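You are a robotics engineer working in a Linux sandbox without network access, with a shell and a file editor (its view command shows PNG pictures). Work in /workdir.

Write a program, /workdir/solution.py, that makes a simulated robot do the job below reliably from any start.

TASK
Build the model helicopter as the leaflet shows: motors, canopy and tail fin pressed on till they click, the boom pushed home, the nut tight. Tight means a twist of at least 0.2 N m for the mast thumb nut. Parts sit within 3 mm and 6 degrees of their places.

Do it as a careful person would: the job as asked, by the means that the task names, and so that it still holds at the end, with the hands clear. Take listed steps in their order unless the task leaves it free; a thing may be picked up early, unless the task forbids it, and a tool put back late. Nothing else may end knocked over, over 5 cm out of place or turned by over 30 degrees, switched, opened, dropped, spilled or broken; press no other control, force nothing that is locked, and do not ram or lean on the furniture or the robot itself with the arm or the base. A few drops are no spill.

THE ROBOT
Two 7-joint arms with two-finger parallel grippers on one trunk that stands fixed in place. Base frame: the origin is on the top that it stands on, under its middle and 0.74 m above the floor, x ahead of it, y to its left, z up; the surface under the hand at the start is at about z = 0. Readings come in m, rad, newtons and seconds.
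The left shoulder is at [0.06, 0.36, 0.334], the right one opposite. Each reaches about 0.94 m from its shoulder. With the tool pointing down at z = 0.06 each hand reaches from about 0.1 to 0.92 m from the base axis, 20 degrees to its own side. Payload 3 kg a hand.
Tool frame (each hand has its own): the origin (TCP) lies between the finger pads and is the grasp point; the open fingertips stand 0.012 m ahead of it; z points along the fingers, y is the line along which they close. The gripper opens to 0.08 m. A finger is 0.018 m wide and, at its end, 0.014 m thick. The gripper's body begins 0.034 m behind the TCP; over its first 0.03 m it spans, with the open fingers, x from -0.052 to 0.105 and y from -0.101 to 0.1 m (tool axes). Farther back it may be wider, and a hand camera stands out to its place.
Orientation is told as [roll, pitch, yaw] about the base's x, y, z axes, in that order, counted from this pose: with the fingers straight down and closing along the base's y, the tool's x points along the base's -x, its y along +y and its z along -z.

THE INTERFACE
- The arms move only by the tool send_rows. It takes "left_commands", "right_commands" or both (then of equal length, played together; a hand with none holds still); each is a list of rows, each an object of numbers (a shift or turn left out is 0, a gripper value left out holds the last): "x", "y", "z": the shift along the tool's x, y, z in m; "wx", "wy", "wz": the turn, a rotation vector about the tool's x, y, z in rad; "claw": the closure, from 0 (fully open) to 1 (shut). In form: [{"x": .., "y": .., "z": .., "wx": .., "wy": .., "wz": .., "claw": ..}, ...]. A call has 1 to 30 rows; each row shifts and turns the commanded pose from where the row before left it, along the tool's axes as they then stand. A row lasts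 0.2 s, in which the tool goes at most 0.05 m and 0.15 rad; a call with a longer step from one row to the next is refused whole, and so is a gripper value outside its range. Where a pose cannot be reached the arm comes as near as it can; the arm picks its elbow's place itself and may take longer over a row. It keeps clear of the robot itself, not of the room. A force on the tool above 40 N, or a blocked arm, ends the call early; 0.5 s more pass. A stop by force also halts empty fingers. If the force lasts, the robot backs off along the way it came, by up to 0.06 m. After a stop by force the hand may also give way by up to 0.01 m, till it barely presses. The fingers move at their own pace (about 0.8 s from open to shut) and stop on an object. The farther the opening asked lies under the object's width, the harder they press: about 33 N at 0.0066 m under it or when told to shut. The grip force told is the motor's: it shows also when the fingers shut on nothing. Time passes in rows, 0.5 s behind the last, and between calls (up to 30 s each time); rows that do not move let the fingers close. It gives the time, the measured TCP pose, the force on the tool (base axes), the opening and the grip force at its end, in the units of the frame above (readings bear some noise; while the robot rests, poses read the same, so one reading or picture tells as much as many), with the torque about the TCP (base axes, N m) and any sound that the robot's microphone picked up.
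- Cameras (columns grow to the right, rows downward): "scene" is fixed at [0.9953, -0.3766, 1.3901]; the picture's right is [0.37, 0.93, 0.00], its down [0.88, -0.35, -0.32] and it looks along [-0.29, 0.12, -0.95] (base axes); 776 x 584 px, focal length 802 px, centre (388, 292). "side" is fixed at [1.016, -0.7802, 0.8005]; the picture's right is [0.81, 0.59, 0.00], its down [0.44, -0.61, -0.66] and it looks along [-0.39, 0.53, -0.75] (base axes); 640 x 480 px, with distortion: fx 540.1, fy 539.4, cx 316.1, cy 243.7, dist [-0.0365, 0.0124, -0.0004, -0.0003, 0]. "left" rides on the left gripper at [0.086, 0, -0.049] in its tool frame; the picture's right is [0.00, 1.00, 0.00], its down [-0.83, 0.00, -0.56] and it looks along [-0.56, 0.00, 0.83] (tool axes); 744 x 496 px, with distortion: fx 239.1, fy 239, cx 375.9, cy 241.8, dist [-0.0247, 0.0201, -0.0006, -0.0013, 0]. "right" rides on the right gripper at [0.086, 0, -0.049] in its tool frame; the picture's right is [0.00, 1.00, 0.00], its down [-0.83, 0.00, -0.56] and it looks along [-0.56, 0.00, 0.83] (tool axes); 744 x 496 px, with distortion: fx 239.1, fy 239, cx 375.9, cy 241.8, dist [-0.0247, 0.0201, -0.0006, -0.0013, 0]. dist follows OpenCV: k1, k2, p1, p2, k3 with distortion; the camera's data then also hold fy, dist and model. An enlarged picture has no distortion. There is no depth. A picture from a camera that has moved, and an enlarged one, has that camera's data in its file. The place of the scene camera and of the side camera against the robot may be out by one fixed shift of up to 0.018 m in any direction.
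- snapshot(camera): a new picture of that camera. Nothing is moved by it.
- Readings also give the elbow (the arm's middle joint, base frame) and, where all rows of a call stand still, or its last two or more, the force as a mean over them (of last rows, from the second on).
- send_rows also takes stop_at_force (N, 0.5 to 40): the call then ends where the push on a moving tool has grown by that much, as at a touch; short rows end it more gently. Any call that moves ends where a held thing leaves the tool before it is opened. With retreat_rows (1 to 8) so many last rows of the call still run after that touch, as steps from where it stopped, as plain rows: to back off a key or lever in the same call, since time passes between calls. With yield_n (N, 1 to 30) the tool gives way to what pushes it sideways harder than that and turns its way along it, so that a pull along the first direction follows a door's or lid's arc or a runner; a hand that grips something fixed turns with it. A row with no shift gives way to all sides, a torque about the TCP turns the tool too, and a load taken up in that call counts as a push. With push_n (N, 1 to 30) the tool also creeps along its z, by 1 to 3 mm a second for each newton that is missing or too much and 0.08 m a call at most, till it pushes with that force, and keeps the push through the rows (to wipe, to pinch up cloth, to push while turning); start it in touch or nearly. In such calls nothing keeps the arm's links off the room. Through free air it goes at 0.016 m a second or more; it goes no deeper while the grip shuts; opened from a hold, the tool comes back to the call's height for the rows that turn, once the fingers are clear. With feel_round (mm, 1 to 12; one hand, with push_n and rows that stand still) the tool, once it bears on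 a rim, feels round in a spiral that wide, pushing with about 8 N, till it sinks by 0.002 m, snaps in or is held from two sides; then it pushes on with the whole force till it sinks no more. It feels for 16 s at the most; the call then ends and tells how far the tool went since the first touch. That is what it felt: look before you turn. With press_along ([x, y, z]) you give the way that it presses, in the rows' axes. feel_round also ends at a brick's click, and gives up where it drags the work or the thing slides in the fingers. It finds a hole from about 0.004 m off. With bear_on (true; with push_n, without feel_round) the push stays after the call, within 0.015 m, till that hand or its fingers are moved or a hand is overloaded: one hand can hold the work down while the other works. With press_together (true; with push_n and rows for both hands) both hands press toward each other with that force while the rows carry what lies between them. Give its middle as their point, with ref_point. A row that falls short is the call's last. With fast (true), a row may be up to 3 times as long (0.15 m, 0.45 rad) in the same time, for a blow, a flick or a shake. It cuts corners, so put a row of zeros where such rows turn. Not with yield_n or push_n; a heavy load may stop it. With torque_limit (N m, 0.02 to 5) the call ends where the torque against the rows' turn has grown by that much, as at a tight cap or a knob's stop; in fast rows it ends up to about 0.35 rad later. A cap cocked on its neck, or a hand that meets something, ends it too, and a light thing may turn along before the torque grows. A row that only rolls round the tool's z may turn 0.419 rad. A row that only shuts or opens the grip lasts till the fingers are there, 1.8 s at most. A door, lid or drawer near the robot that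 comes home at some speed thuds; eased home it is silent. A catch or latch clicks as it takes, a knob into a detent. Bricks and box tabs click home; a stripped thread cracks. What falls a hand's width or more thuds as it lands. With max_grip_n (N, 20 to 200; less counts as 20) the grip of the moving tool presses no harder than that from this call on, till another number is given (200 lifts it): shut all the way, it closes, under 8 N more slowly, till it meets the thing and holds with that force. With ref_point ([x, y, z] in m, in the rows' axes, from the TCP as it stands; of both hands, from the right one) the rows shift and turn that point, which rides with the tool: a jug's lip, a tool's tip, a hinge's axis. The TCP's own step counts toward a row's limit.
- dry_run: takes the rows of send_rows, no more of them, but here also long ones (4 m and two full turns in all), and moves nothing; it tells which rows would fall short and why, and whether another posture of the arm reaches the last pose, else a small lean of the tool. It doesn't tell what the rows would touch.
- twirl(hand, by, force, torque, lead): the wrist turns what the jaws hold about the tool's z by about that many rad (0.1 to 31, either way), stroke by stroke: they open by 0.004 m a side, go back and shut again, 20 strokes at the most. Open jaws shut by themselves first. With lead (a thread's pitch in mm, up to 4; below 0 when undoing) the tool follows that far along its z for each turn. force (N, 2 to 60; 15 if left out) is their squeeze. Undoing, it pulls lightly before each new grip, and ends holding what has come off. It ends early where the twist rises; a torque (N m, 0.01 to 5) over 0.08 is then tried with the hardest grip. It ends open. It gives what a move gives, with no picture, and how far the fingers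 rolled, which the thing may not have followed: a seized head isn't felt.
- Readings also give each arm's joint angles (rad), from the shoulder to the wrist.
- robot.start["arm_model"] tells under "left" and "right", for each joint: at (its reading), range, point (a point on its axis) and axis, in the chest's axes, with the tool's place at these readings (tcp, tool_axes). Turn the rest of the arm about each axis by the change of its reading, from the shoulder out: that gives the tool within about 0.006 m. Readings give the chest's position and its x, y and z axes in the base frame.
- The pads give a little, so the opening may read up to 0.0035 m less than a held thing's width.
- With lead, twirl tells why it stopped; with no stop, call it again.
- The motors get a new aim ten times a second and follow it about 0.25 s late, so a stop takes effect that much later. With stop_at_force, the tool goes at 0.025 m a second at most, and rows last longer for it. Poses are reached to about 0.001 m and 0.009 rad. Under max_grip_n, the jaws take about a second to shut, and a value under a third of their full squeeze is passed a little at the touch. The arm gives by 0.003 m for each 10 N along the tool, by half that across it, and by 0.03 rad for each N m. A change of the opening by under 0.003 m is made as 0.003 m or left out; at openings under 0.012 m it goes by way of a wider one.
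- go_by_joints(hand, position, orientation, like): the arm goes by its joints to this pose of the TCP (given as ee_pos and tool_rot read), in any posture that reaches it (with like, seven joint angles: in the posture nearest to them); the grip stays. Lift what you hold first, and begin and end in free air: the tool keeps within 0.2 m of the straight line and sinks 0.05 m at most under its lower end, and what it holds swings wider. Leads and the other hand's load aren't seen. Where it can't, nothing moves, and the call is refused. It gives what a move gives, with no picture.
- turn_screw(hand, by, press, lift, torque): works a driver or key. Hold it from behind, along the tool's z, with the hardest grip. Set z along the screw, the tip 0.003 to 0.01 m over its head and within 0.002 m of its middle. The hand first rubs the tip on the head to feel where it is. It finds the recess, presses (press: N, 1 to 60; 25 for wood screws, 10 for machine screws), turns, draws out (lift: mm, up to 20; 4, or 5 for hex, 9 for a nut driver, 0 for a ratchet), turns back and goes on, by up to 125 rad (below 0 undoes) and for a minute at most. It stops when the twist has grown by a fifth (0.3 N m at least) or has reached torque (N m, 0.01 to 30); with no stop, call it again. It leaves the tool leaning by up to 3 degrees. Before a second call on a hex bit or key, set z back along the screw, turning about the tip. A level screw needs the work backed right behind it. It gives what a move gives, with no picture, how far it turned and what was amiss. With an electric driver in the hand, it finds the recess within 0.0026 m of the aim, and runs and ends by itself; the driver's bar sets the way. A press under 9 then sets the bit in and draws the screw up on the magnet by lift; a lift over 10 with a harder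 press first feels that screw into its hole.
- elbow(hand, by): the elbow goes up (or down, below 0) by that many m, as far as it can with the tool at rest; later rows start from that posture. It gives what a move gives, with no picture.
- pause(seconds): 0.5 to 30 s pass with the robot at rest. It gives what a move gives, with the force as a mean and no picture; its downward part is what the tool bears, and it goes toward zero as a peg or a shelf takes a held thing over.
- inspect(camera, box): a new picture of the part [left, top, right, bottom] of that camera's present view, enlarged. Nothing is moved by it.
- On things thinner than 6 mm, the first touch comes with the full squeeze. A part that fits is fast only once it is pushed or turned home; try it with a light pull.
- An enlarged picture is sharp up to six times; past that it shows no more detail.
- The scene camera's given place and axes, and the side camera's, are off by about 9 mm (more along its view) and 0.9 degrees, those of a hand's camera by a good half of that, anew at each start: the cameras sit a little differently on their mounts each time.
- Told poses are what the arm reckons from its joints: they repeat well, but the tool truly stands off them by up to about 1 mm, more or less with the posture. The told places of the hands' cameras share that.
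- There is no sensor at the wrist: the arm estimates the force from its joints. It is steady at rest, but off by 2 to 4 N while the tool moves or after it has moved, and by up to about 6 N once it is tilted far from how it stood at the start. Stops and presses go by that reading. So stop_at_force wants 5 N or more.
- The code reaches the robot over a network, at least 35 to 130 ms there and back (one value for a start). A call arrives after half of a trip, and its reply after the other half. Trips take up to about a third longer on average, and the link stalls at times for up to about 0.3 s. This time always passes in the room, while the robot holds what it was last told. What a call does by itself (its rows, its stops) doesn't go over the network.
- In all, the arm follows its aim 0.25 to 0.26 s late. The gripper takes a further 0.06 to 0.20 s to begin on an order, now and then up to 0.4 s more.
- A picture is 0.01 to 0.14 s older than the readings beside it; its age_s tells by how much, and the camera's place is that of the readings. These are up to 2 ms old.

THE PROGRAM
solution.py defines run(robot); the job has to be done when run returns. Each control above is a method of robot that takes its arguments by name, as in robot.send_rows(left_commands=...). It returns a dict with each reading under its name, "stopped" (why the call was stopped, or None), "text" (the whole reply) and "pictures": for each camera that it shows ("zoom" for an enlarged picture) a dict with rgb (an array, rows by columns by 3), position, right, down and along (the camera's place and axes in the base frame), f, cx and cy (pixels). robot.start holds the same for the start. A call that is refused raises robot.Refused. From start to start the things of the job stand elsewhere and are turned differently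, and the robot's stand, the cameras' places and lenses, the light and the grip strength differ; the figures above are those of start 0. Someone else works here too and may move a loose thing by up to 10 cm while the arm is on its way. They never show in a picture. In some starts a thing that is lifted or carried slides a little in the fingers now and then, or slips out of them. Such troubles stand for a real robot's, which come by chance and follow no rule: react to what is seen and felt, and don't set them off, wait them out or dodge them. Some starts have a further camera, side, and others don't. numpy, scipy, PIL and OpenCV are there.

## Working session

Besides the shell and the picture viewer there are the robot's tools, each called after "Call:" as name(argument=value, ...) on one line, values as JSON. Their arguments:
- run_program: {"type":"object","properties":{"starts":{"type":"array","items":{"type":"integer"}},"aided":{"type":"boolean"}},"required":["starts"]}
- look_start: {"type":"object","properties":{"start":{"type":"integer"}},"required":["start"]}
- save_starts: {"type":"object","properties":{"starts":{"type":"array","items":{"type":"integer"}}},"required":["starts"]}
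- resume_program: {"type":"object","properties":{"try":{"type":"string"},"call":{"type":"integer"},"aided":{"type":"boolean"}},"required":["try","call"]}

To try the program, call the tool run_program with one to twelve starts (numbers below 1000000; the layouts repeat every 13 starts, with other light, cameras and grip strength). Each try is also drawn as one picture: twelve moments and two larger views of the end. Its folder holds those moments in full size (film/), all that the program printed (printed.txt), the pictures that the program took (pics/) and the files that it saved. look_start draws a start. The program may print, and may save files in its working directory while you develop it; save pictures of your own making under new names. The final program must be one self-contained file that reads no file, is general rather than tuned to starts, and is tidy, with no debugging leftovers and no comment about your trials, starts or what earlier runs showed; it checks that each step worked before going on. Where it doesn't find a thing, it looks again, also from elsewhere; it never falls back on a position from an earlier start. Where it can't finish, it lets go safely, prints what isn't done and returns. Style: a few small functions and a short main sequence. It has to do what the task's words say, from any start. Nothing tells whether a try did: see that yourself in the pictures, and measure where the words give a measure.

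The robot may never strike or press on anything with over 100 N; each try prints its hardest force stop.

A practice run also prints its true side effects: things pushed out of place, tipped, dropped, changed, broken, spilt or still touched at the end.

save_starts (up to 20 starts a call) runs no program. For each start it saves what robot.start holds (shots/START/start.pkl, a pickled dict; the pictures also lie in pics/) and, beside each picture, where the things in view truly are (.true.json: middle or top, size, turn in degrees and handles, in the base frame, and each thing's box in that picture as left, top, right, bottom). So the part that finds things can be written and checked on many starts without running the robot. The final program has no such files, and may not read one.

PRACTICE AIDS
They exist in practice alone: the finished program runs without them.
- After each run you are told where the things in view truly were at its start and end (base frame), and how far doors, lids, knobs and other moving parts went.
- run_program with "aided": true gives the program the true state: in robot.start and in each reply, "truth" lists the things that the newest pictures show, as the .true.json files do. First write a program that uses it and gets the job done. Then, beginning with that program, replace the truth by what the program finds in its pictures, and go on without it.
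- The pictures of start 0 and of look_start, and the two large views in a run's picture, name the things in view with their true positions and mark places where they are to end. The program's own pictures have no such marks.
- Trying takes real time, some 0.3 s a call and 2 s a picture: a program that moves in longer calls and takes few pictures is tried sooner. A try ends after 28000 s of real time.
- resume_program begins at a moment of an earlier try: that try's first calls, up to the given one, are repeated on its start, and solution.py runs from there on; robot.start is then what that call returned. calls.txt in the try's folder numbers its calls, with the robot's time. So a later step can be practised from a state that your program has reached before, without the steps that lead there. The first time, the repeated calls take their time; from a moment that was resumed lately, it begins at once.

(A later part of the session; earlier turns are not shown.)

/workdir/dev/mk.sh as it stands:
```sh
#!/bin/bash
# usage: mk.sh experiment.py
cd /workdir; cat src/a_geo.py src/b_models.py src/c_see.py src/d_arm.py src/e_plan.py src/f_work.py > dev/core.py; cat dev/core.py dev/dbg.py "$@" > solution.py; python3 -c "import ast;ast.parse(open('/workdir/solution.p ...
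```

```bash
cd /workdir; cat dev/dbg.py; cat dev/t1.py dev/t2.py; ls runs | tail -5; df -h . | tail -1; dev/mk.sh; cp -r src old/src_028
```

```text
# ======== dev only
import pickle, time, traceback
np.set_printoptions(suppress=True, precision=2, linewidth=170)
def p6(T): return np.r_[T[:3, 3], turn_of(T)]
def draw(items, out, cols=4, sc=.6):
    ims = []
    for tag, pic, shape, pose in items:
        im = cv2.resize(pic.rgb.clip(0, 255).astype(np.uint8), None, fx=sc * 744 / pic.size[0], fy=sc * 744 / pic.size[0], interpolation=cv2.INTER_AREA)
        for u in pic.edges(shape, pose)[1] * sc * 744 / pic.size[0] - 0.5:
            cv2.circle(im, (int(u[0] * 16), int(u[1] * 16)), 9, (255, 0, 255), -1, cv2.LINE_AA, 4)
        cv2.putText(im, tag, (3, 14), 0, .5, (255, 255, 0), 1); ims.append(im)
    h = max(i.shape[0] for i in ims); w = max(i.shape[1] for i in ims)
    W = np.zeros((h * ((len(ims) + cols - 1) // cols), w * cols, 3), np.uint8)
    for k, i in enumerate(ims): W[(k // cols) * h:(k // cols) * h + i.shape[0], (k % cols) * w:(k % cols) * w + i.shape[1]] = i
    cv2.imwrite(out, W[..., ::-1])
LOG, NOW = [], dict(tag='', calls=0, step='', clock=0)
NAMES = {'chassis': 'helicopter chassis', 'battery': 'flight battery', 'canopy': 'helicopter canopy', 'white gear': 'white main gear', 'grey gear': 'grey main gear',
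         'sleeve': 'mast sleeve', 'boom': 'tail boom', 'fin': 'tail fin', 'nut': 'mast thumb nut'}
LINES, JOINTS, T0, LIMIT = [], [], time.time(), 7200
def say(*a):
    LINES.append(' '.join(map(str, ('%4d %4.0fs' % (NOW['calls'], NOW['clock']), *a))))
    if a[0] == 'TROUBLE' or str(a[0]).startswith('END'): print(LINES[-1][:110])
    if NOW.get('live'): open('log.txt', 'a').write(LINES[-1] + '\n')
    else: print(LINES[-1])
class Spy:
    def __init__(s, robot): s._r = robot; s.start = robot.start; s.Refused = robot.Refused
    def __getattr__(s, name):
        def call(**k):
            if time.time() - T0 > LIMIT: raise RuntimeError('watchdog')
            r = getattr(s._r, name)(**k); NOW['calls'] += 1; NOW['clock'] = r.get('clock', NOW['clock'])
            if 'truth' in r and r['truth']: NOW.setdefault('truth', {}).update({t['name']: t for t in r['truth']})
            side = k.get('hand') or ('left' if 'left_commands' in k else 'right')
            if name == 'send_rows': JOINTS.append((NOW['calls'], side, r[side + '_ee_pos'], r[side + '_tool_rot'], r[side + '_joint angles'], r[side + '_elbow'], 'leant' in r['text']))
            extra = [l.replace('the force on the tool changed by as much as was asked', 'force').split('; the commanded')[0][:130] for l in r['text'].split('\n') if l.startswith(('heard', 'stopped', 'fingers', 'the right', 'the left'))]
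            if NOW.get('all') and name == 'send_rows': say('      .', side, np.array(r[side + '_ee_pos']) * 1000, r[side + '_ft_force'])
            if name == 'dry_run':
                if 'every row is in reach' not in r['text']: say('   dry', side, r['text'][:150].replace('\n', ' '))
            elif extra or 'push_n' in k or 'torque_limit' in k:
                say('   ', name, side, {a: b for a, b in k.items() if a in ('push_n', 'stop_at_force', 'feel_round', 'torque_limit')}, np.array(r.get(side + '_ee_pos', 0)) * 1000, 'F', r.get(side + '_ft_force'), 'open', r.get(side + '_opening'), extra)
            return r
        return call
def hook(owner, name, after=None, before=None):
    old = getattr(owner, name) if owner else globals()[name]
    def new(*a, **k):
        if before: before(*a, **k)
        out = old(*a, **k)
        if after: after(out, *a, **k)
        return out
    setattr(owner, name, new) if owner else globals().__setitem__(name, new)
def _m(out, views, expected, spans, doubt, step=2.0):
    import sys
    names = [f.name for f in traceback.extract_stack()[:-2] if f.name not in ('new', 'measure')]
    names = ['', ''] + names; tag = names[-1].replace('locate_', '') + ':' + names[-2] + ' ' + NOW['step']
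    say('  fit', len(LOG), tag, 'sh %.2f' % out[1], 'd', p6(inv(expected) @ out[0]), 'at', out[0][:3, 3])
    p, s = views[-1]
    e = dict(rgb=cv2.imencode('.jpg', p.rgb.clip(0, 255).astype(np.uint8), [cv2.IMWRITE_JPEG_QUALITY, 97, cv2.IMWRITE_JPEG_SAMPLING_FACTOR, cv2.IMWRITE_JPEG_SAMPLING_FACTOR_444])[1], f=p.f, cx=p.centre[0], cy=p.centre[1])
    f32 = lambda bs: [np.float32(b) for b in bs]
    rec = (f'{len(LOG)} {tag} {out[1]:.2f}', e, p.pose, getattr(p, 'tool', None), [(f32(b.bodies), T) for b, T in p.blockers], f32(s.bodies), s.radius, out[0], expected, spans, doubt)
    LOG.append(0)
    if NOW.get('live'): pickle.dump(rec, open('log.pkl', 'ab'))
hook(None, 'match', _m)
def _t(name):
    t = NOW.get('truth', {}).get(NAMES.get(name, name))
    return t and (t['centre'], t['yaw'], t['tilt'], t['foot_top_z'])
def _step(bench, step):
    NOW['step'] = step.name; say('=====', step.name, 'real %.0f' % (time.time() - T0))
    pickle.dump((NOW['calls'], state_of(bench)), open(f'state_{NOW["calls"]}.pkl', 'wb'))
def state_of(b): return dict(loose=dict(b.loose), lost=dict(b.lost), fitted=dict(b.fitted), home=set(b.home), board=b.board, pegs=b.pegs, arms=[dict(mount=a.mount, correction=a.correction, aim=a.aim, shoulder=a.shoulder, lens={k: v for k, v in a.lens.items() if k in ('f', 'cx', 'cy')}) for a in b.arms])
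hook(None, 'fit', before=_step, after=lambda o, b, s: _t(s.name) and say('  TRUTH', _t(s.name), _t('chassis')))
hook(None, 'find', lambda o, v, p, *a: say('  find', [n for n in PARTS if PARTS[n] is p], '%.2f' % o[1], o[0] is not None and np.r_[o[0][:3, 3], yaw_of(o[0]), o[0][2, 2]]))
def _g(arm, pose, grip): return f'{arm.side} head {arm.heading(pose @ grip):.0f} lean {np.degrees(np.arccos(np.clip(-(pose @ grip)[2, 2], -1, 1))):.0f}'
hook(Bench, 'plan', lambda o, b, s: say('  plan', o and (_g(o[0], b.loose[s.name], o[1]), _g(o[0], b.loose['chassis'] @ o[2], o[1]))))
hook(Bench, 'best_grip', lambda o, b, s, *a: say('  grip', s.name, _g(o[0], b.poses()[s.name], o[1])))
hook(Bench, 'viewpoint', lambda o, b, arm, hover, *a: say('  view', apply(level(yaw=-heading_of(hover)), o[:3, 3] - hover[:3, 3])))
hook(Bench, 'free_spot', lambda o, *a: say('  spot', o[:3, 3], yaw_of(o)))
hook(None, 'slide_on', lambda o, b, arm, s, way, seated: say('  GAP %.1f' % o, 'lateral', (arm.pose - seated)[:3, 3], 'F', arm.reply[arm.side + '_ft_force']))
hook(None, 'grasp', lambda o, b, arm, n, g, **k: say('  held', n, '%.1f of %.1f' % (arm.opening, width_of(n, g)), arm.reply[arm.side + '_gripper_force']))
def _f(a): return a.side, a.pose[:3, 3], 'F', a.force - a.unloaded, 'aim', (a.aim - a.pose)[:3, 3]
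hook(Arm, 'bear', lambda o, a, way, f, *r: say('  bear', f, *_f(a), a.clicked), lambda a, *r: say('  pre ', *_f(a)))
hook(Arm, 'relax', lambda o, a: say('  relaxed', *_f(a)), lambda a: say('  relax', *_f(a)))
hook(Arm, 'twist', lambda o, a, t: say('  twist', o, _t('nut')))
def _tilt(T): return np.degrees(np.arccos(np.clip(T[2, 2], -1, 1)))
hook(None, 'find_fallen', lambda o, v, p, *a: say('  fallen %.2f' % o[1], apply(o[0], (p.corners.min(0) + p.corners.max(0)) / 2), 'tilt %.0f' % _tilt(o[0])))
def _sought(o, b, n, views):
    p = PARTS[n]; say('  SOUGHT', n, apply(b.loose[n], (p.corners.min(0) + p.corners.max(0)) / 2), 'tilt %.1f' % _tilt(b.loose[n]), 'low %.1f' % p.lowest(b.loose[n]), 'TRUTH', _t(n))
def _keep(b, n, views):
    if NOW.get('live'): pickle.dump(dict(name=n, state=state_of(b), truth=dict(NOW.get('truth', {})), views=[(cv2.imencode('.png', v.rgb.clip(0, 255).astype(np.uint8))[1], v.f, v.centre, v.pose, np.packbits(v.unclaimed)) for v in views]), open(f'seek_{NOW["calls"]}.pkl', 'wb'))
hook(Bench, 'seek', _sought, _keep)
_init = Trouble.__init__
Trouble.__init__ = lambda s, *a: (say('TROUBLE', *a), _init(s, *a))[1]
def resumed(robot, path):
    """A bench from a saved state, with the arms where they are now."""
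    st = pickle.load(open('/workdir/runs/' + path + '.pkl', 'rb'))[1]
    reply = robot.pause(seconds=0.5); b = Bench.__new__(Bench)
    b.lost = {}; b.__dict__.update({k: v for k, v in st.items() if k != 'arms'}, refused=robot.Refused, arms=[])
    for side, a in zip(('left', 'right'), st['arms']):
        arm = Arm.__new__(Arm); arm.__dict__.update(a, robot=robot, side=side, reply=reply, least_heading=-75 if side == 'left' else 25, clicked=False, part=None, held=None, taken=None, width=None, steadies=None)
        arm.lens = dict(a['lens'], rgb=np.zeros((496, 744, 1), bool)); arm.parking = grip_pose((430, arm.shoulder[1] * 1.35 - 110, 340), 180, 0)
        arm.aim, arm.unloaded = arm.pose, arm.force; b.arms.append(arm)
    b.arms[1].other, b.arms[0].other = b.arms
    return b
_run = run
def run(robot):
    import resource
    t = time.time(); NOW['live'] = True
    try: _run(Spy(robot))
    finally: say('END real %.0f s cpu %.0f s mem %d' % (time.time() - t, time.process_time(), resource.getrusage(0).ru_maxrss // 1000)); pickle.dump(JOINTS, open('joints.pkl', 'wb'))
import sys,re,glob,ast,numpy as np
for run in sorted(glob.glob('/workdir/runs/%s_*'%sys.argv[1])):
    step=None; out=[]
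    for l in open(run+'/log.txt'):
        m=re.search(r'===== (.*) real',l)
        if m: step=m.group(1)
        if '  TRUTH' in l and 'SOUGHT' not in l and step in('boom','fin'):
            a,b=[ast.literal_eval(x) for x in re.findall(r'\(\[.*?\]\)',l)]
            d=(np.array(a[0])-b[0])*1000
            out.append('%s d(%.0f %.0f) yaw %.0f/%.0f'%(step,d[0],d[1],a[1],b[1]))
        m=re.search(r'fit \d+ (seen_in_place:<genexpr>|load:insert) (boom|fin) sh (\S+) d \[(.*?)\]',l)
        if m: v=m.group(4).split(); out.append('[%s %s x%.1f w%.1f]'%(m.group(1)[:4],m.group(2),float(v[0]),float(v[5])))
        m=re.search(r'fit \d+ part:(glance|approach) fin sh (\S+) d \[(.*?)\]',l)
        if m: v=m.group(3).split(); out.append('[%s w%.1f]'%(m.group(1)[:4],float(v[5])))
    print(run[-3:],' '.join(out))
import sys,re,glob,ast,numpy as np,collections
for run in sorted(glob.glob('/workdir/runs/%s_*'%sys.argv[1])):
    step=None; out=[]; gaps=collections.Counter()
    for l in open(run+'/log.txt'):
        m=re.search(r'===== (.*) real',l)
        if m: step=m.group(1)
        if '  TRUTH' in l and 'SOUGHT' not in l and step in('black rotor','yellow rotor','balance bar','battery','canopy','swash plate','fin'):
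            a,b=[ast.literal_eval(x) for x in re.findall(r'\(\[.*?\]\)',l)]
            out.append('%s %+.0f'%(step[:3],(a[1]-b[1]+45)%90-45))
        if ' GAP ' in l: gaps[step]+=1
        if 'feel_round' in l: gaps['feel '+step]+=1
        m=re.search(r'load:insert (.*rotor|balance bar) sh (\S+) d \[(.*?)\]',l)
        if m: v=m.group(3).split(); out.append('(%.0f)'%(float(v[5])))
    print(run[-3:],' '.join(out),{k:v for k,v in gaps.items() if v>1 or 'feel' in k})
027_start205
027_start206
027_start207
027_start208
027_start209
/dev/vda        252G  5.1G   77G   7% /
```

Call:
run_program(starts=[300,301,302,303,304,305,306,307,308,309], aided=true)

```text
start 300: the program ran to its end; ended at 1016 s after 646 calls; force stops 0; side effects: none; picture: runs/028_start300/film.png
truly, at the start (base frame, m): helicopter chassis middle [0.517, -0.26, 0.104], turned 91.0 degrees; flight battery middle [0.439, -0.415, 0.019], turned 95.0 degrees; white main gear middle [0.456, 0.152, 0.016], turned 91.0 degrees; grey main gear middle [0.559, 0.154, 0.016], turned 91.0 degrees; swash plate middle [0.656, -0.207, 0.016], turned 91.0 degrees; mast sleeve middle [0.655, -0.147, 0.022], turned 91.0 degrees; black rotor middle [0.552, -0.607, 0.017], turned -179.0 degrees; yellow rotor middle [0.551, -0.547, 0.017], turned -179.0 degrees; balance bar middle [0.53, -0.491, 0.016], turned 91.0 degrees; tail boom middle [0.657, 0.078, 0.03], turned 91.0 degrees; red motor middle [0.658, -0.327, 0.026], turned 91.0 degrees; blue motor middle [0.657, -0.272, 0.033], turned 91.0 degrees; helicopter canopy middle [0.649, -0.415, 0.031], turned 91.0 degrees; mast thumb nut middle [0.654, -0.092, 0.019], turned 91.0 degrees; tail fin middle [0.577, 0.063, 0.03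], turned 91.0 degrees; helicopter leaflet middle [0.237, -0.276, 0.133], turned 89.0 degrees
truly, at the end (base frame, m): helicopter chassis middle [0.507, -0.261, 0.104], turned 88.0 degrees; flight battery middle [0.505, -0.327, 0.051], turned 88.0 degrees; white main gear middle [0.507, -0.25, 0.078], turned 88.0 degrees; grey main gear middle [0.507, -0.25, 0.092], turned 134.0 degrees; swash plate middle [0.507, -0.25, 0.105], turned 88.0 degrees; mast sleeve middle [0.507, -0.25, 0.141], turned 88.0 degrees; black rotor middle [0.507, -0.25, 0.12], turned -92.0 degrees; yellow rotor middle [0.507, -0.25, 0.162], turned -92.0 degrees; balance bar middle [0.507, -0.25, 0.177], turned 89.0 degrees; tail boom middle [0.511, -0.099, 0.053], turned 89.0 degrees; red motor middle [0.506, -0.286, 0.059], turned 44.0 degrees; blue motor middle [0.508, -0.214, 0.065], turned -137.0 degrees; helicopter canopy middle [0.504, -0.343, 0.063], turned 88.0 degrees; mast thumb nut middle [0.507, -0.25, 0.196], turned 101.0 degrees; tail fin middle [0.513, -0.008, 0.074], turned 89.0 degrees
 646 1016s END real 3042 s cpu 98 s mem 261

start 301: the program ran to its end; ended at 1039 s after 690 calls; force stops 0; side effects: none; picture: runs/028_start301/film.png
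truly, at the start (base frame, m): helicopter chassis middle [0.565, -0.214, 0.104], turned 91.0 degrees; flight battery middle [0.487, -0.369, 0.019], turned 95.0 degrees; white main gear middle [0.506, 0.199, 0.016], turned 91.0 degrees; grey main gear middle [0.609, 0.2, 0.016], turned 91.0 degrees; swash plate middle [0.705, -0.161, 0.016], turned 91.0 degrees; mast sleeve middle [0.704, -0.101, 0.022], turned 91.0 degrees; black rotor middle [0.599, -0.56, 0.017], turned -179.0 degrees; yellow rotor middle [0.598, -0.5, 0.017], turned -179.0 degrees; balance bar middle [0.578, -0.445, 0.016], turned 91.0 degrees; tail boom middle [0.707, 0.124, 0.03], turned 91.0 degrees; red motor middle [0.706, -0.281, 0.026], turned 91.0 degrees; blue motor middle [0.705, -0.226, 0.033], turned 91.0 degrees; helicopter canopy middle [0.697, -0.369, 0.031], turned 91.0 degrees; mast thumb nut middle [0.704, -0.046, 0.019], turned 91.0 degrees; tail fin middle [0.627, 0.109, 0.03], turned 91.0 degrees; helicopter leaflet middle [0.309, -0.269, 0.133], turned 90.0 degrees
truly, at the end (base frame, m): helicopter chassis middle [0.559, -0.218, 0.104], turned 92.0 degrees; flight battery middle [0.561, -0.284, 0.051], turned 92.0 degrees; white main gear middle [0.558, -0.208, 0.078], turned 92.0 degrees; grey main gear middle [0.559, -0.208, 0.092], turned 136.0 degrees; swash plate middle [0.559, -0.208, 0.105], turned 91.0 degrees; mast sleeve middle [0.558, -0.208, 0.141], turned 92.0 degrees; black rotor middle [0.559, -0.208, 0.12], turned -89.0 degrees; yellow rotor middle [0.558, -0.207, 0.162], turned -88.0 degrees; balance bar middle [0.559, -0.208, 0.177], turned 92.0 degrees; tail boom middle [0.556, -0.056, 0.053], turned 91.0 degrees; red motor middle [0.56, -0.243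, 0.059], turned 137.0 degrees; blue motor middle [0.558, -0.171, 0.065], turned -136.0 degrees; helicopter canopy middle [0.561, -0.3, 0.063], turned 92.0 degrees; mast thumb nut middle [0.559, -0.207, 0.196], turned 103.0 degrees; tail fin middle [0.554, 0.035, 0.074], turned 91.0 degrees; helicopter leaflet middle [0.309, -0.269, 0.133], turned 90.0 degrees
 172  219s TROUBLE the canopy is not where it was
 690 1039s END real 2973 s cpu 99 s mem 310

start 302: the program ran to its end; ended at 1001 s after 669 calls; force stops 0; side effects: none; picture: runs/028_start302/film.png
truly, at the start (base frame, m): helicopter chassis middle [0.56, -0.211, 0.104], turned 90.0 degrees; flight battery middle [0.48, -0.365, 0.019], turned 94.0 degrees; white main gear middle [0.505, 0.202, 0.016], turned 90.0 degrees; grey main gear middle [0.608, 0.202, 0.016], turned 90.0 degrees; swash plate middle [0.7, -0.16, 0.016], turned 90.0 degrees; mast sleeve middle [0.7, -0.1, 0.022], turned 90.0 degrees; black rotor middle [0.59, -0.558, 0.017], turned -180.0 degrees; yellow rotor middle [0.59, -0.498, 0.017], turned -180.0 degrees; balance bar middle [0.57, -0.442, 0.016], turned 90.0 degrees; tail boom middle [0.705, 0.125, 0.03], turned 90.0 degrees; red motor middle [0.7, -0.28, 0.026], turned 90.0 degrees; blue motor middle [0.7, -0.225, 0.033], turned 90.0 degrees; helicopter canopy middle [0.69, -0.368, 0.031], turned 90.0 degrees; mast thumb nut middle [0.7, -0.045, 0.019], turned 90.0 degrees; tail fin middle [0.625, 0.111, 0.03], turned 90.0 degrees; helicopter leaflet middle [0.264, -0.252, 0.133], turned 82.0 degrees
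truly, at the end (base frame, m): helicopter chassis middle [0.553, -0.215, 0.104], turned 88.0 degrees; flight battery middle [0.551, -0.28, 0.051], turned 88.0 degrees; white main gear middle [0.554, -0.204, 0.078], turned 85.0 degrees; grey main gear middle [0.554, -0.204, 0.092], turned 88.0 degrees; swash plate middle [0.554, -0.204, 0.105], turned 89.0 degrees; mast sleeve middle [0.553, -0.204, 0.141], turned 88.0 degrees; black rotor middle [0.554, -0.204, 0.12], turned -91.0 degrees; yellow rotor middle [0.554, -0.204, 0.162], turned -92.0 degrees; balance bar middle [0.554, -0.204, 0.177], turned 89.0 degrees; tail boom middle [0.557, -0.053, 0.053], turned 89.0 degrees; red motor middle [0.552, -0.24, 0.059], turned 134.0 degrees; blue motor middle [0.554, -0.168, 0.065], turned -136.0 degrees; helicopter canopy middle [0.55, -0.297, 0.063], turned 89.0 degrees; mast thumb nut middle [0.553, -0.204, 0.196], turned 97.0 degrees; tail fin middle [0.558, 0.038, 0.074], turned 89.0 degrees
 669 1001s END real 3160 s cpu 95 s mem 261

start 303: the program ran to its end; ended at 1018 s after 659 calls; force stops 0; side effects: none; picture: runs/028_start303/film.png
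truly, at the start (base frame, m): helicopter chassis middle [0.56, -0.216, 0.104], turned 91.0 degrees; flight battery middle [0.483, -0.372, 0.019], turned 95.0 degrees; white main gear middle [0.498, 0.196, 0.016], turned 91.0 degrees; grey main gear middle [0.601, 0.198, 0.016], turned 91.0 degrees; swash plate middle [0.699, -0.163, 0.016], turned 91.0 degrees; mast sleeve middle [0.698, -0.103, 0.022], turned 91.0 degrees; black rotor middle [0.597, -0.563, 0.017], turned -179.0 degrees; yellow rotor middle [0.595, -0.503, 0.017], turned -179.0 degrees; balance bar middle [0.574, -0.447, 0.016], turned 91.0 degrees; tail boom middle [0.699, 0.122, 0.03], turned 91.0 degrees; red motor middle [0.701, -0.283, 0.026], turned 91.0 degrees; blue motor middle [0.7, -0.228, 0.033], turned 91.0 degrees; helicopter canopy middle [0.693, -0.371, 0.031], turned 91.0 degrees; mast thumb nut middle [0.697, -0.048, 0.019], turned 91.0 degrees; tail fin middle [0.619, 0.107, 0.03], turned 91.0 degrees; helicopter leaflet middle [0.282, -0.289, 0.133], turned 89.0 degrees
truly, at the end (base frame, m): helicopter chassis middle [0.554, -0.225, 0.104], turned 89.0 degrees; flight battery middle [0.553, -0.291, 0.051], turned 89.0 degrees; white main gear middle [0.554, -0.214, 0.078], turned 91.0 degrees; grey main gear middle [0.555, -0.214, 0.092], turned 135.0 degrees; swash plate middle [0.554, -0.214, 0.105], turned 90.0 degrees; mast sleeve middle [0.554, -0.214, 0.141], turned 88.0 degrees; black rotor middle [0.554, -0.214, 0.12], turned -93.0 degrees; yellow rotor middle [0.554, -0.214, 0.162], turned -93.0 degrees; balance bar middle [0.554, -0.214, 0.177], turned 86.0 degrees; tail boom middle [0.556, -0.063, 0.053], turned 90.0 degrees; red motor middle [0.553, -0.25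, 0.059], turned 136.0 degrees; blue motor middle [0.555, -0.178, 0.065], turned -135.0 degrees; helicopter canopy middle [0.552, -0.307, 0.063], turned 88.0 degrees; mast thumb nut middle [0.554, -0.214, 0.196], turned 56.0 degrees; tail fin middle [0.556, 0.028, 0.074], turned 91.0 degrees; helicopter leaflet middle [0.282, -0.289, 0.133], turned 89.0 degrees
 659 1018s END real 3219 s cpu 95 s mem 261

start 304: the program ran to its end; ended at 1017 s after 647 calls; force stops 0; side effects: none; picture: runs/028_start304/film.png
truly, at the start (base frame, m): helicopter chassis middle [0.565, -0.208, 0.104], turned 91.0 degrees; flight battery middle [0.487, -0.363, 0.019], turned 95.0 degrees; white main gear middle [0.504, 0.205, 0.016], turned 91.0 degrees; grey main gear middle [0.607, 0.206, 0.016], turned 91.0 degrees; swash plate middle [0.704, -0.155, 0.016], turned 91.0 degrees; mast sleeve middle [0.703, -0.095, 0.022], turned 91.0 degrees; black rotor middle [0.599, -0.554, 0.017], turned -179.0 degrees; yellow rotor middle [0.599, -0.494, 0.017], turned -179.0 degrees; balance bar middle [0.578, -0.439, 0.016], turned 91.0 degrees; tail boom middle [0.705, 0.13, 0.03], turned 91.0 degrees; red motor middle [0.706, -0.275, 0.026], turned 91.0 degrees; blue motor middle [0.705, -0.22, 0.033], turned 91.0 degrees; helicopter canopy middle [0.697, -0.363, 0.031], turned 91.0 degrees; mast thumb nut middle [0.703, -0.04, 0.019], turned 91.0 degrees; tail fin middle [0.626, 0.115, 0.03], turned 91.0 degrees; helicopter leaflet middle [0.267, -0.278, 0.133], turned 87.0 degrees
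truly, at the end (base frame, m): helicopter chassis middle [0.556, -0.215, 0.104], turned 88.0 degrees; flight battery middle [0.554, -0.281, 0.051], turned 88.0 degrees; white main gear middle [0.556, -0.204, 0.078], turned 89.0 degrees; grey main gear middle [0.556, -0.204, 0.092], turned 134.0 degrees; swash plate middle [0.556, -0.204, 0.105], turned 88.0 degrees; mast sleeve middle [0.556, -0.204, 0.141], turned 112.0 degrees; black rotor middle [0.556, -0.204, 0.12], turned -91.0 degrees; yellow rotor middle [0.556, -0.204, 0.162], turned -91.0 degrees; balance bar middle [0.556, -0.205, 0.177], turned 88.0 degrees; tail boom middle [0.559, -0.053, 0.053], turned 89.0 degrees; red motor middle [0.555, -0.24, 0.059], turned 134.0 degrees; blue motor middle [0.557, -0.168, 0.065], turned -135.0 degrees; helicopter canopy middle [0.553, -0.297, 0.063], turned 89.0 degrees; mast thumb nut middle [0.556, -0.204, 0.196], turned 89.0 degrees; tail fin middle [0.561, 0.038, 0.074], turned 90.0 degrees; helicopter leaflet middle [0.267, -0.278, 0.133], turned 87.0 degrees
 647 1017s END real 3413 s cpu 98 s mem 261

start 305: the program ran to its end; ended at 1039 s after 664 calls; force stops 0; side effects: none; picture: runs/028_start305/film.png
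truly, at the start (base frame, m): helicopter chassis middle [0.51, -0.261, 0.104], turned 90.0 degrees; flight battery middle [0.43, -0.415, 0.019], turned 94.0 degrees; white main gear middle [0.455, 0.152, 0.016], turned 90.0 degrees; grey main gear middle [0.558, 0.152, 0.016], turned 90.0 degrees; swash plate middle [0.65, -0.21, 0.016], turned 90.0 degrees; mast sleeve middle [0.65, -0.15, 0.022], turned 90.0 degrees; black rotor middle [0.54, -0.608, 0.017], turned -180.0 degrees; yellow rotor middle [0.54, -0.548, 0.017], turned -180.0 degrees; balance bar middle [0.52, -0.492, 0.016], turned 90.0 degrees; tail boom middle [0.655, 0.075, 0.03], turned 90.0 degrees; red motor middle [0.65, -0.33, 0.026], turned 90.0 degrees; blue motor middle [0.65, -0.275, 0.033], turned 90.0 degrees; helicopter canopy middle [0.64, -0.418, 0.031], turned 90.0 degrees; mast thumb nut middle [0.65, -0.095, 0.019], turned 90.0 degrees; tail fin middle [0.575, 0.061, 0.03], turned 90.0 degrees; helicopter leaflet middle [0.261, -0.275, 0.133], turned 89.0 degrees
truly, at the end (base frame, m): helicopter chassis middle [0.504, -0.261, 0.104], turned 87.0 degrees; flight battery middle [0.501, -0.327, 0.051], turned 87.0 degrees; white main gear middle [0.505, -0.251, 0.078], turned 87.0 degrees; grey main gear middle [0.505, -0.251, 0.092], turned 132.0 degrees; swash plate middle [0.505, -0.251, 0.105], turned 87.0 degrees; mast sleeve middle [0.505, -0.251, 0.141], turned 87.0 degrees; black rotor middle [0.505, -0.251, 0.12], turned -94.0 degrees; yellow rotor middle [0.505, -0.251, 0.162], turned 87.0 degrees; balance bar middle [0.505, -0.251, 0.177], turned 87.0 degrees; tail boom middle [0.512, -0.099, 0.053], turned 88.0 degrees; red motor middle [0.503, -0.286, 0.059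], turned 41.0 degrees; blue motor middle [0.507, -0.215, 0.065], turned -139.0 degrees; helicopter canopy middle [0.5, -0.343, 0.063], turned 87.0 degrees; mast thumb nut middle [0.505, -0.25, 0.196], turned 99.0 degrees; tail fin middle [0.515, -0.008, 0.074], turned 88.0 degrees; helicopter leaflet middle [0.261, -0.275, 0.133], turned 89.0 degrees
 164  212s TROUBLE the canopy is not where it was
 664 1039s END real 2966 s cpu 101 s mem 309

start 306: the program ran to its end; ended at 1071 s after 692 calls; force stops 0; side effects: none; picture: runs/028_start306/film.png
truly, at the start (base frame, m): helicopter chassis middle [0.508, -0.273, 0.104], turned 90.0 degrees; flight battery middle [0.428, -0.427, 0.019], turned 94.0 degrees; white main gear middle [0.451, 0.14, 0.016], turned 90.0 degrees; grey main gear middle [0.554, 0.14, 0.016], turned 90.0 degrees; swash plate middle [0.648, -0.221, 0.016], turned 90.0 degrees; mast sleeve middle [0.647, -0.161, 0.022], turned 90.0 degrees; black rotor middle [0.539, -0.62, 0.017], turned -180.0 degrees; yellow rotor middle [0.539, -0.56, 0.017], turned -180.0 degrees; balance bar middle [0.519, -0.504, 0.016], turned 90.0 degrees; tail boom middle [0.652, 0.064, 0.03], turned 90.0 degrees; red motor middle [0.648, -0.341, 0.026], turned 90.0 degrees; blue motor middle [0.648, -0.286, 0.033], turned 90.0 degrees; helicopter canopy middle [0.638, -0.429, 0.031], turned 90.0 degrees; mast thumb nut middle [0.647, -0.106, 0.019], turned 90.0 degrees; tail fin middle [0.572, 0.049, 0.03], turned 90.0 degrees; helicopter leaflet middle [0.238, -0.276, 0.133], turned 89.0 degrees
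truly, at the end (base frame, m): helicopter chassis middle [0.502, -0.27, 0.104], turned 88.0 degrees; flight battery middle [0.5, -0.336, 0.051], turned 88.0 degrees; white main gear middle [0.502, -0.259, 0.078], turned 89.0 degrees; grey main gear middle [0.502, -0.259, 0.092], turned 134.0 degrees; swash plate middle [0.502, -0.259, 0.105], turned 89.0 degrees; mast sleeve middle [0.502, -0.259, 0.141], turned 87.0 degrees; black rotor middle [0.502, -0.259, 0.12], turned -92.0 degrees; yellow rotor middle [0.502, -0.259, 0.162], turned 87.0 degrees; balance bar middle [0.502, -0.259, 0.177], turned 87.0 degrees; tail boom middle [0.506, -0.109, 0.053], turned 89.0 degrees; red motor middle [0.501, -0.295, 0.059], turned 43.0 degrees; blue motor middle [0.503, -0.223, 0.065], turned -137.0 degrees; helicopter canopy middle [0.499, -0.352, 0.063], turned 88.0 degrees; mast thumb nut middle [0.502, -0.259, 0.196], turned 94.0 degrees; tail fin middle [0.508, -0.017, 0.074], turned 89.0 degrees
 469  588s TROUBLE the black rotor does not sit right
 692 1071s END real 3454 s cpu 128 s mem 660

start 307: the program ran to its end; ended at 1090 s after 691 calls; force stops 0; side effects: none; picture: runs/028_start307/film.png
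truly, at the start (base frame, m): helicopter chassis middle [0.575, -0.032, 0.104], turned 90.0 degrees; flight battery middle [0.495, -0.186, 0.019], turned 94.0 degrees; white main gear middle [0.521, 0.381, 0.016], turned 90.0 degrees; grey main gear middle [0.624, 0.381, 0.016], turned 90.0 degrees; swash plate middle [0.715, 0.019, 0.016], turned 90.0 degrees; mast sleeve middle [0.715, 0.079, 0.022], turned 90.0 degrees; black rotor middle [0.605, -0.379, 0.017], turned 180.0 degrees; yellow rotor middle [0.605, -0.319, 0.017], turned 180.0 degrees; balance bar middle [0.585, -0.263, 0.016], turned 90.0 degrees; tail boom middle [0.721, 0.304, 0.03], turned 90.0 degrees; red motor middle [0.715, -0.101, 0.026], turned 90.0 degrees; blue motor middle [0.715, -0.046, 0.033], turned 90.0 degrees; helicopter canopy middle [0.705, -0.189, 0.031], turned 90.0 degrees; mast thumb nut middle [0.716, 0.134, 0.019], turned 90.0 degrees; tail fin middle [0.641, 0.29, 0.03], turned 90.0 degrees; helicopter project board middle [0.605, 0.009, 0.011], turned 90.0 degrees
truly, at the end (base frame, m): helicopter chassis middle [0.562, -0.036, 0.104], turned 87.0 degrees; flight battery middle [0.558, -0.102, 0.051], turned 87.0 degrees; white main gear middle [0.562, -0.025, 0.078], turned 177.0 degrees; grey main gear middle [0.562, -0.025, 0.092], turned 41.0 degrees; swash plate middle [0.562, -0.025, 0.105], turned 85.0 degrees; mast sleeve middle [0.562, -0.025, 0.141], turned 41.0 degrees; black rotor middle [0.562, -0.025, 0.12], turned 87.0 degrees; yellow rotor middle [0.562, -0.025, 0.162], turned -93.0 degrees; balance bar middle [0.562, -0.025, 0.177], turned 87.0 degrees; tail boom middle [0.569, 0.125, 0.053], turned 88.0 degrees; red motor middle [0.56, -0.061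, 0.059], turned 132.0 degrees; blue motor middle [0.564, 0.011, 0.065], turned -138.0 degrees; helicopter canopy middle [0.557, -0.118, 0.063], turned 87.0 degrees; mast thumb nut middle [0.562, -0.025, 0.196], turned 139.0 degrees; tail fin middle [0.573, 0.216, 0.074], turned 88.0 degrees; cologne carton middle [0.59, -0.695, 0.012], turned 176.0 degrees
 691 1090s END real 3345 s cpu 101 s mem 267

start 308: the program ran to its end; ended at 1076 s after 711 calls; force stops 0; side effects: none; picture: runs/028_start308/film.png
truly, at the start (base frame, m): helicopter chassis middle [0.516, -0.257, 0.104], turned 89.0 degrees; flight battery middle [0.434, -0.41, 0.019], turned 93.0 degrees; white main gear middle [0.465, 0.157, 0.016], turned 89.0 degrees; grey main gear middle [0.568, 0.156, 0.016], turned 89.0 degrees; swash plate middle [0.656, -0.207, 0.016], turned 89.0 degrees; mast sleeve middle [0.657, -0.147, 0.022], turned 89.0 degrees; black rotor middle [0.542, -0.604, 0.017], turned 179.0 degrees; yellow rotor middle [0.542, -0.544, 0.017], turned 179.0 degrees; balance bar middle [0.523, -0.488, 0.016], turned 89.0 degrees; tail boom middle [0.664, 0.077, 0.03], turned 89.0 degrees; red motor middle [0.655, -0.327, 0.026], turned 89.0 degrees; blue motor middle [0.655, -0.272, 0.033], turned 89.0 degrees; helicopter canopy middle [0.644, -0.415, 0.031], turned 89.0 degrees; mast thumb nut middle [0.658, -0.092, 0.019], turned 89.0 degrees; tail fin middle [0.584, 0.064, 0.03], turned 89.0 degrees; helicopter project board middle [0.546, -0.216, 0.011], turned 89.0 degrees
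truly, at the end (base frame, m): helicopter chassis middle [0.507, -0.257, 0.104], turned 83.0 degrees; flight battery middle [0.499, -0.322, 0.051], turned 84.0 degrees; white main gear middle [0.508, -0.246, 0.078], turned 80.0 degrees; grey main gear middle [0.508, -0.246, 0.092], turned 128.0 degrees; swash plate middle [0.508, -0.246, 0.105], turned 84.0 degrees; mast sleeve middle [0.508, -0.246, 0.141], turned 81.0 degrees; black rotor middle [0.508, -0.246, 0.12], turned -97.0 degrees; yellow rotor middle [0.508, -0.246, 0.162], turned -97.0 degrees; balance bar middle [0.508, -0.246, 0.177], turned 83.0 degrees; tail boom middle [0.524, -0.096, 0.053], turned 84.0 degrees; red motor middle [0.504, -0.282, 0.059], turned 38.0 degrees; blue motor middle [0.512, -0.21, 0.065], turned -118.0 degrees; helicopter canopy middle [0.498, -0.338, 0.063], turned 85.0 degrees; mast thumb nut middle [0.508, -0.246, 0.196], turned 138.0 degrees; tail fin middle [0.533, -0.005, 0.074], turned 85.0 degrees; helicopter leaflet middle [0.238, -0.28, 0.133], turned 85.0 degrees
  76  110s TROUBLE the blue motor slipped in the fingers
 163  212s TROUBLE the battery slipped in the fingers
 711 1076s END real 3188 s cpu 120 s mem 531

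start 309: the program ran to its end; ended at 1067 s after 710 calls; force stops 0; side effects: kh flybar is still touched; kh fin is still touched; picture: runs/028_start309/film.png
truly, at the start (base frame, m): helicopter chassis middle [0.51, -0.261, 0.104], turned 90.0 degrees; flight battery middle [0.43, -0.415, 0.019], turned 94.0 degrees; white main gear middle [0.455, 0.152, 0.016], turned 90.0 degrees; grey main gear middle [0.558, 0.152, 0.016], turned 90.0 degrees; swash plate middle [0.65, -0.21, 0.016], turned 90.0 degrees; mast sleeve middle [0.65, -0.15, 0.022], turned 90.0 degrees; black rotor middle [0.54, -0.608, 0.017], turned -180.0 degrees; yellow rotor middle [0.54, -0.548, 0.017], turned -180.0 degrees; balance bar middle [0.52, -0.492, 0.016], turned 90.0 degrees; tail boom middle [0.655, 0.075, 0.03], turned 90.0 degrees; red motor middle [0.65, -0.33, 0.026], turned 90.0 degrees; blue motor middle [0.65, -0.275, 0.033], turned 90.0 degrees; helicopter canopy middle [0.64, -0.418, 0.031], turned 90.0 degrees; mast thumb nut middle [0.65, -0.095, 0.019], turned 90.0 degrees; tail fin middle [0.575, 0.061, 0.03], turned 90.0 degrees; helicopter project board middle [0.54, -0.22, 0.011], turned 90.0 degrees
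truly, at the end (base frame, m): helicopter chassis middle [0.481, -0.264, 0.104], turned 92.0 degrees; flight battery middle [0.483, -0.33, 0.051], turned 92.0 degrees; white main gear middle [0.481, -0.254, 0.078], turned 91.0 degrees; grey main gear middle [0.481, -0.254, 0.092], turned 137.0 degrees; swash plate middle [0.481, -0.253, 0.106], turned 94.0 degrees; mast sleeve middle [0.62, -0.135, 0.022], turned 93.0 degrees; black rotor middle [0.537, -0.599, 0.017], turned -177.0 degrees; yellow rotor middle [0.534, -0.539, 0.017], turned -177.0 degrees; balance bar middle [0.51, -0.484, 0.016], turned 91.0 degrees; tail boom middle [0.475, -0.103, 0.054], turned 92.0 degrees; red motor middle [0.482, -0.289, 0.059], turned 47.0 degrees; blue motor middle [0.479, -0.217, 0.065], turned -132.0 degrees; helicopter canopy middle [0.483, -0.346, 0.063], turned 91.0 degrees; mast thumb nut middle [0.617, -0.081, 0.019], turned 93.0 degrees; tail fin middle [0.57, -0.423, 0.059], turned 119.0 degrees; helicopter project board middle [0.514, -0.212, 0.011], turned 94.0 degrees
 384  529s TROUBLE the fin slipped in the fingers
 439  616s TROUBLE no grip gets the fin to its place
 484  690s TROUBLE no grip gets the fin to its place
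 531  765s TROUBLE no grip gets the fin to its place
 576  837s TROUBLE no grip gets the fin to its place
 616  904s TROUBLE the fingers missed the fin
 658  971s TROUBLE the fin slipped in the fingers
 705 1059s TROUBLE no hand can get at the canopy
 705 1059s TROUBLE no hand can get at the canopy
Not done: fin, black rotor, sleeve, yellow rotor, balance bar, nut; no hand can get at the canopy.
 710 1067s TROUBLE the right arm did not get where it should (out of reach)
 710 1067s END real 2409 s cpu 701 s mem 614
```

```bash
cd /workdir; cat dev/l.sh; grep -n "=====" runs/028_start309/log.txt; awk '$1>=360 && $1<=445' runs/028_start309/log.txt | cut -c1-230
```

```text
#!/bin/bash
# usage: l.sh run from to : compact log
awk -v a=${2:-0} -v b=${3:-99999} '$1>=a && $1<=b' /workdir/runs/$1/log.txt | grep -v "  find\|  view\|  pre " | sed 's/  */ /g; s/\[ /[/g; s/-0\. /0 /g; s/ 0\. / 0 /g; s/stopped in row/row/; s/send_rows //; s/ (right hand)//; s/ (left hand)//' | cut -c1-${4:-170}
19:  26   20s ===== red motor real 180
36:  63   90s ===== blue motor real 269
53: 102  140s ===== battery real 342
80: 166  230s ===== canopy real 530
98: 204  276s ===== white gear real 596
110: 232  320s ===== grey gear real 664
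122: 257  361s ===== swash plate real 724
135: 282  398s ===== boom real 784
166: 370  507s ===== fin real 1128
182: 418  556s ===== fin real 1298
199: 467  636s ===== fin real 1475
216: 512  711s ===== fin real 1652
233: 559  784s ===== fin real 1807
250: 605  859s ===== fin real 1981
264: 644  922s ===== fin real 2143
281: 687  993s ===== fin real 2305
 360  490s   relax right [ 504.2 -338.1   62.9] F [ -3.4 -10.8  22.4] aim [ -5.16  11.39 -19.56]
 361  491s   relaxed right [ 501.6 -333.6   63. ] F [-1.2 -1.8  1.1] aim [0. 0. 0.]
 369  507s   fit 58 model:seen_in_place boom sh 0.66 d [-3.83 -1.82 -0.67 -0.    0.01  0.2 ] at [ 503.68 -204.36   48.84]
 370  507s   fit 59 seen_in_place:<genexpr> boom sh 0.86 d [-0.07 -0.24  0.01 -0.09  0.33  0.5 ] at [ 503.92 -204.43   45.55]
 370  507s   TRUTH ([0.508, -0.109, 0.054], 89.0, 1, [0.043, 0.064]) ([0.504, -0.271, 0.104], 88.0, 0, [0.009, 0.198])
 370  507s ===== fin real 1128
 374  517s   fit 60 part:glance fin sh 0.76 d [ 0.14 -0.31  0.   -0.   -0.    2.27] at [574.96  54.87   8.94]
 375  517s   plan ('left head 93 lean 0', 'left head 88 lean 1')
 378  522s   fit 61 part:approach fin sh 0.77 d [-0.71 -0.73  0.04 -0.   -0.   -1.96] at [574.25  54.14  23.47]
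 383  528s   held fin 13.0 of 14.0 41.2
 384  529s TROUBLE the fin slipped in the fingers
 386  530s   spot [509.17  80.14   8.93] 135.11624890338956
 388  534s     send_rows left {'stop_at_force': 7} [509.6  80.   47.4] F [0.2, -0.9, 2.4] open 0.003 ['stopped in row 3 (left hand): force']
 418  556s   find [] 0.33 [ 480.61 -253.18    8.92  -88.5     1.  ]
 418  556s   find ['black rotor'] 0.53 [ 535.57 -598.63    8.91    3.87    1.  ]
 418  556s   find ['yellow rotor'] 0.57 [ 531.68 -539.29    8.92    3.87    1.  ]
 418  556s   find ['balance bar'] 0.57 [ 508.67 -483.53    8.92    3.4     1.  ]
 418  556s   find ['nut'] 0.60 [616.86 -80.57   8.93   0.     1.  ]
 418  556s   find ['sleeve'] 0.73 [ 619.75 -134.99    8.93    0.      1.  ]
 418  556s   fallen 0.65 [498.89  87.3   15.79] tilt 79
 418  556s   SOUGHT fin [499.13  88.    16.96] tilt 75.6 low 9.5 TRUTH ([0.5, 0.088, 0.016], 136.0, 73, [-0.003, 0.035])
 418  556s ===== fin real 1298
 421  593s   fit 62 part:glance fin sh 0.72 d [-0.31 -0.17 -0.62 -0.59 -2.22 -1.42] at [514.51  72.65  16.94]
 421  593s   plan None
 422  593s   grip fin left head 134 lean 12
 425  597s   fit 63 part:approach fin sh 0.80 d [ 0.14 -0.24 -0.54  1.42 -2.34  2.24] at [512.12  75.05  25.4 ]
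 433  606s   held fin 12.8 of 14.0 41.0
 435  608s   spot [509.08  50.13  27.93] 93.07756346269137
 439  616s   plan None
 439  616s TROUBLE no grip gets the fin to its place
```

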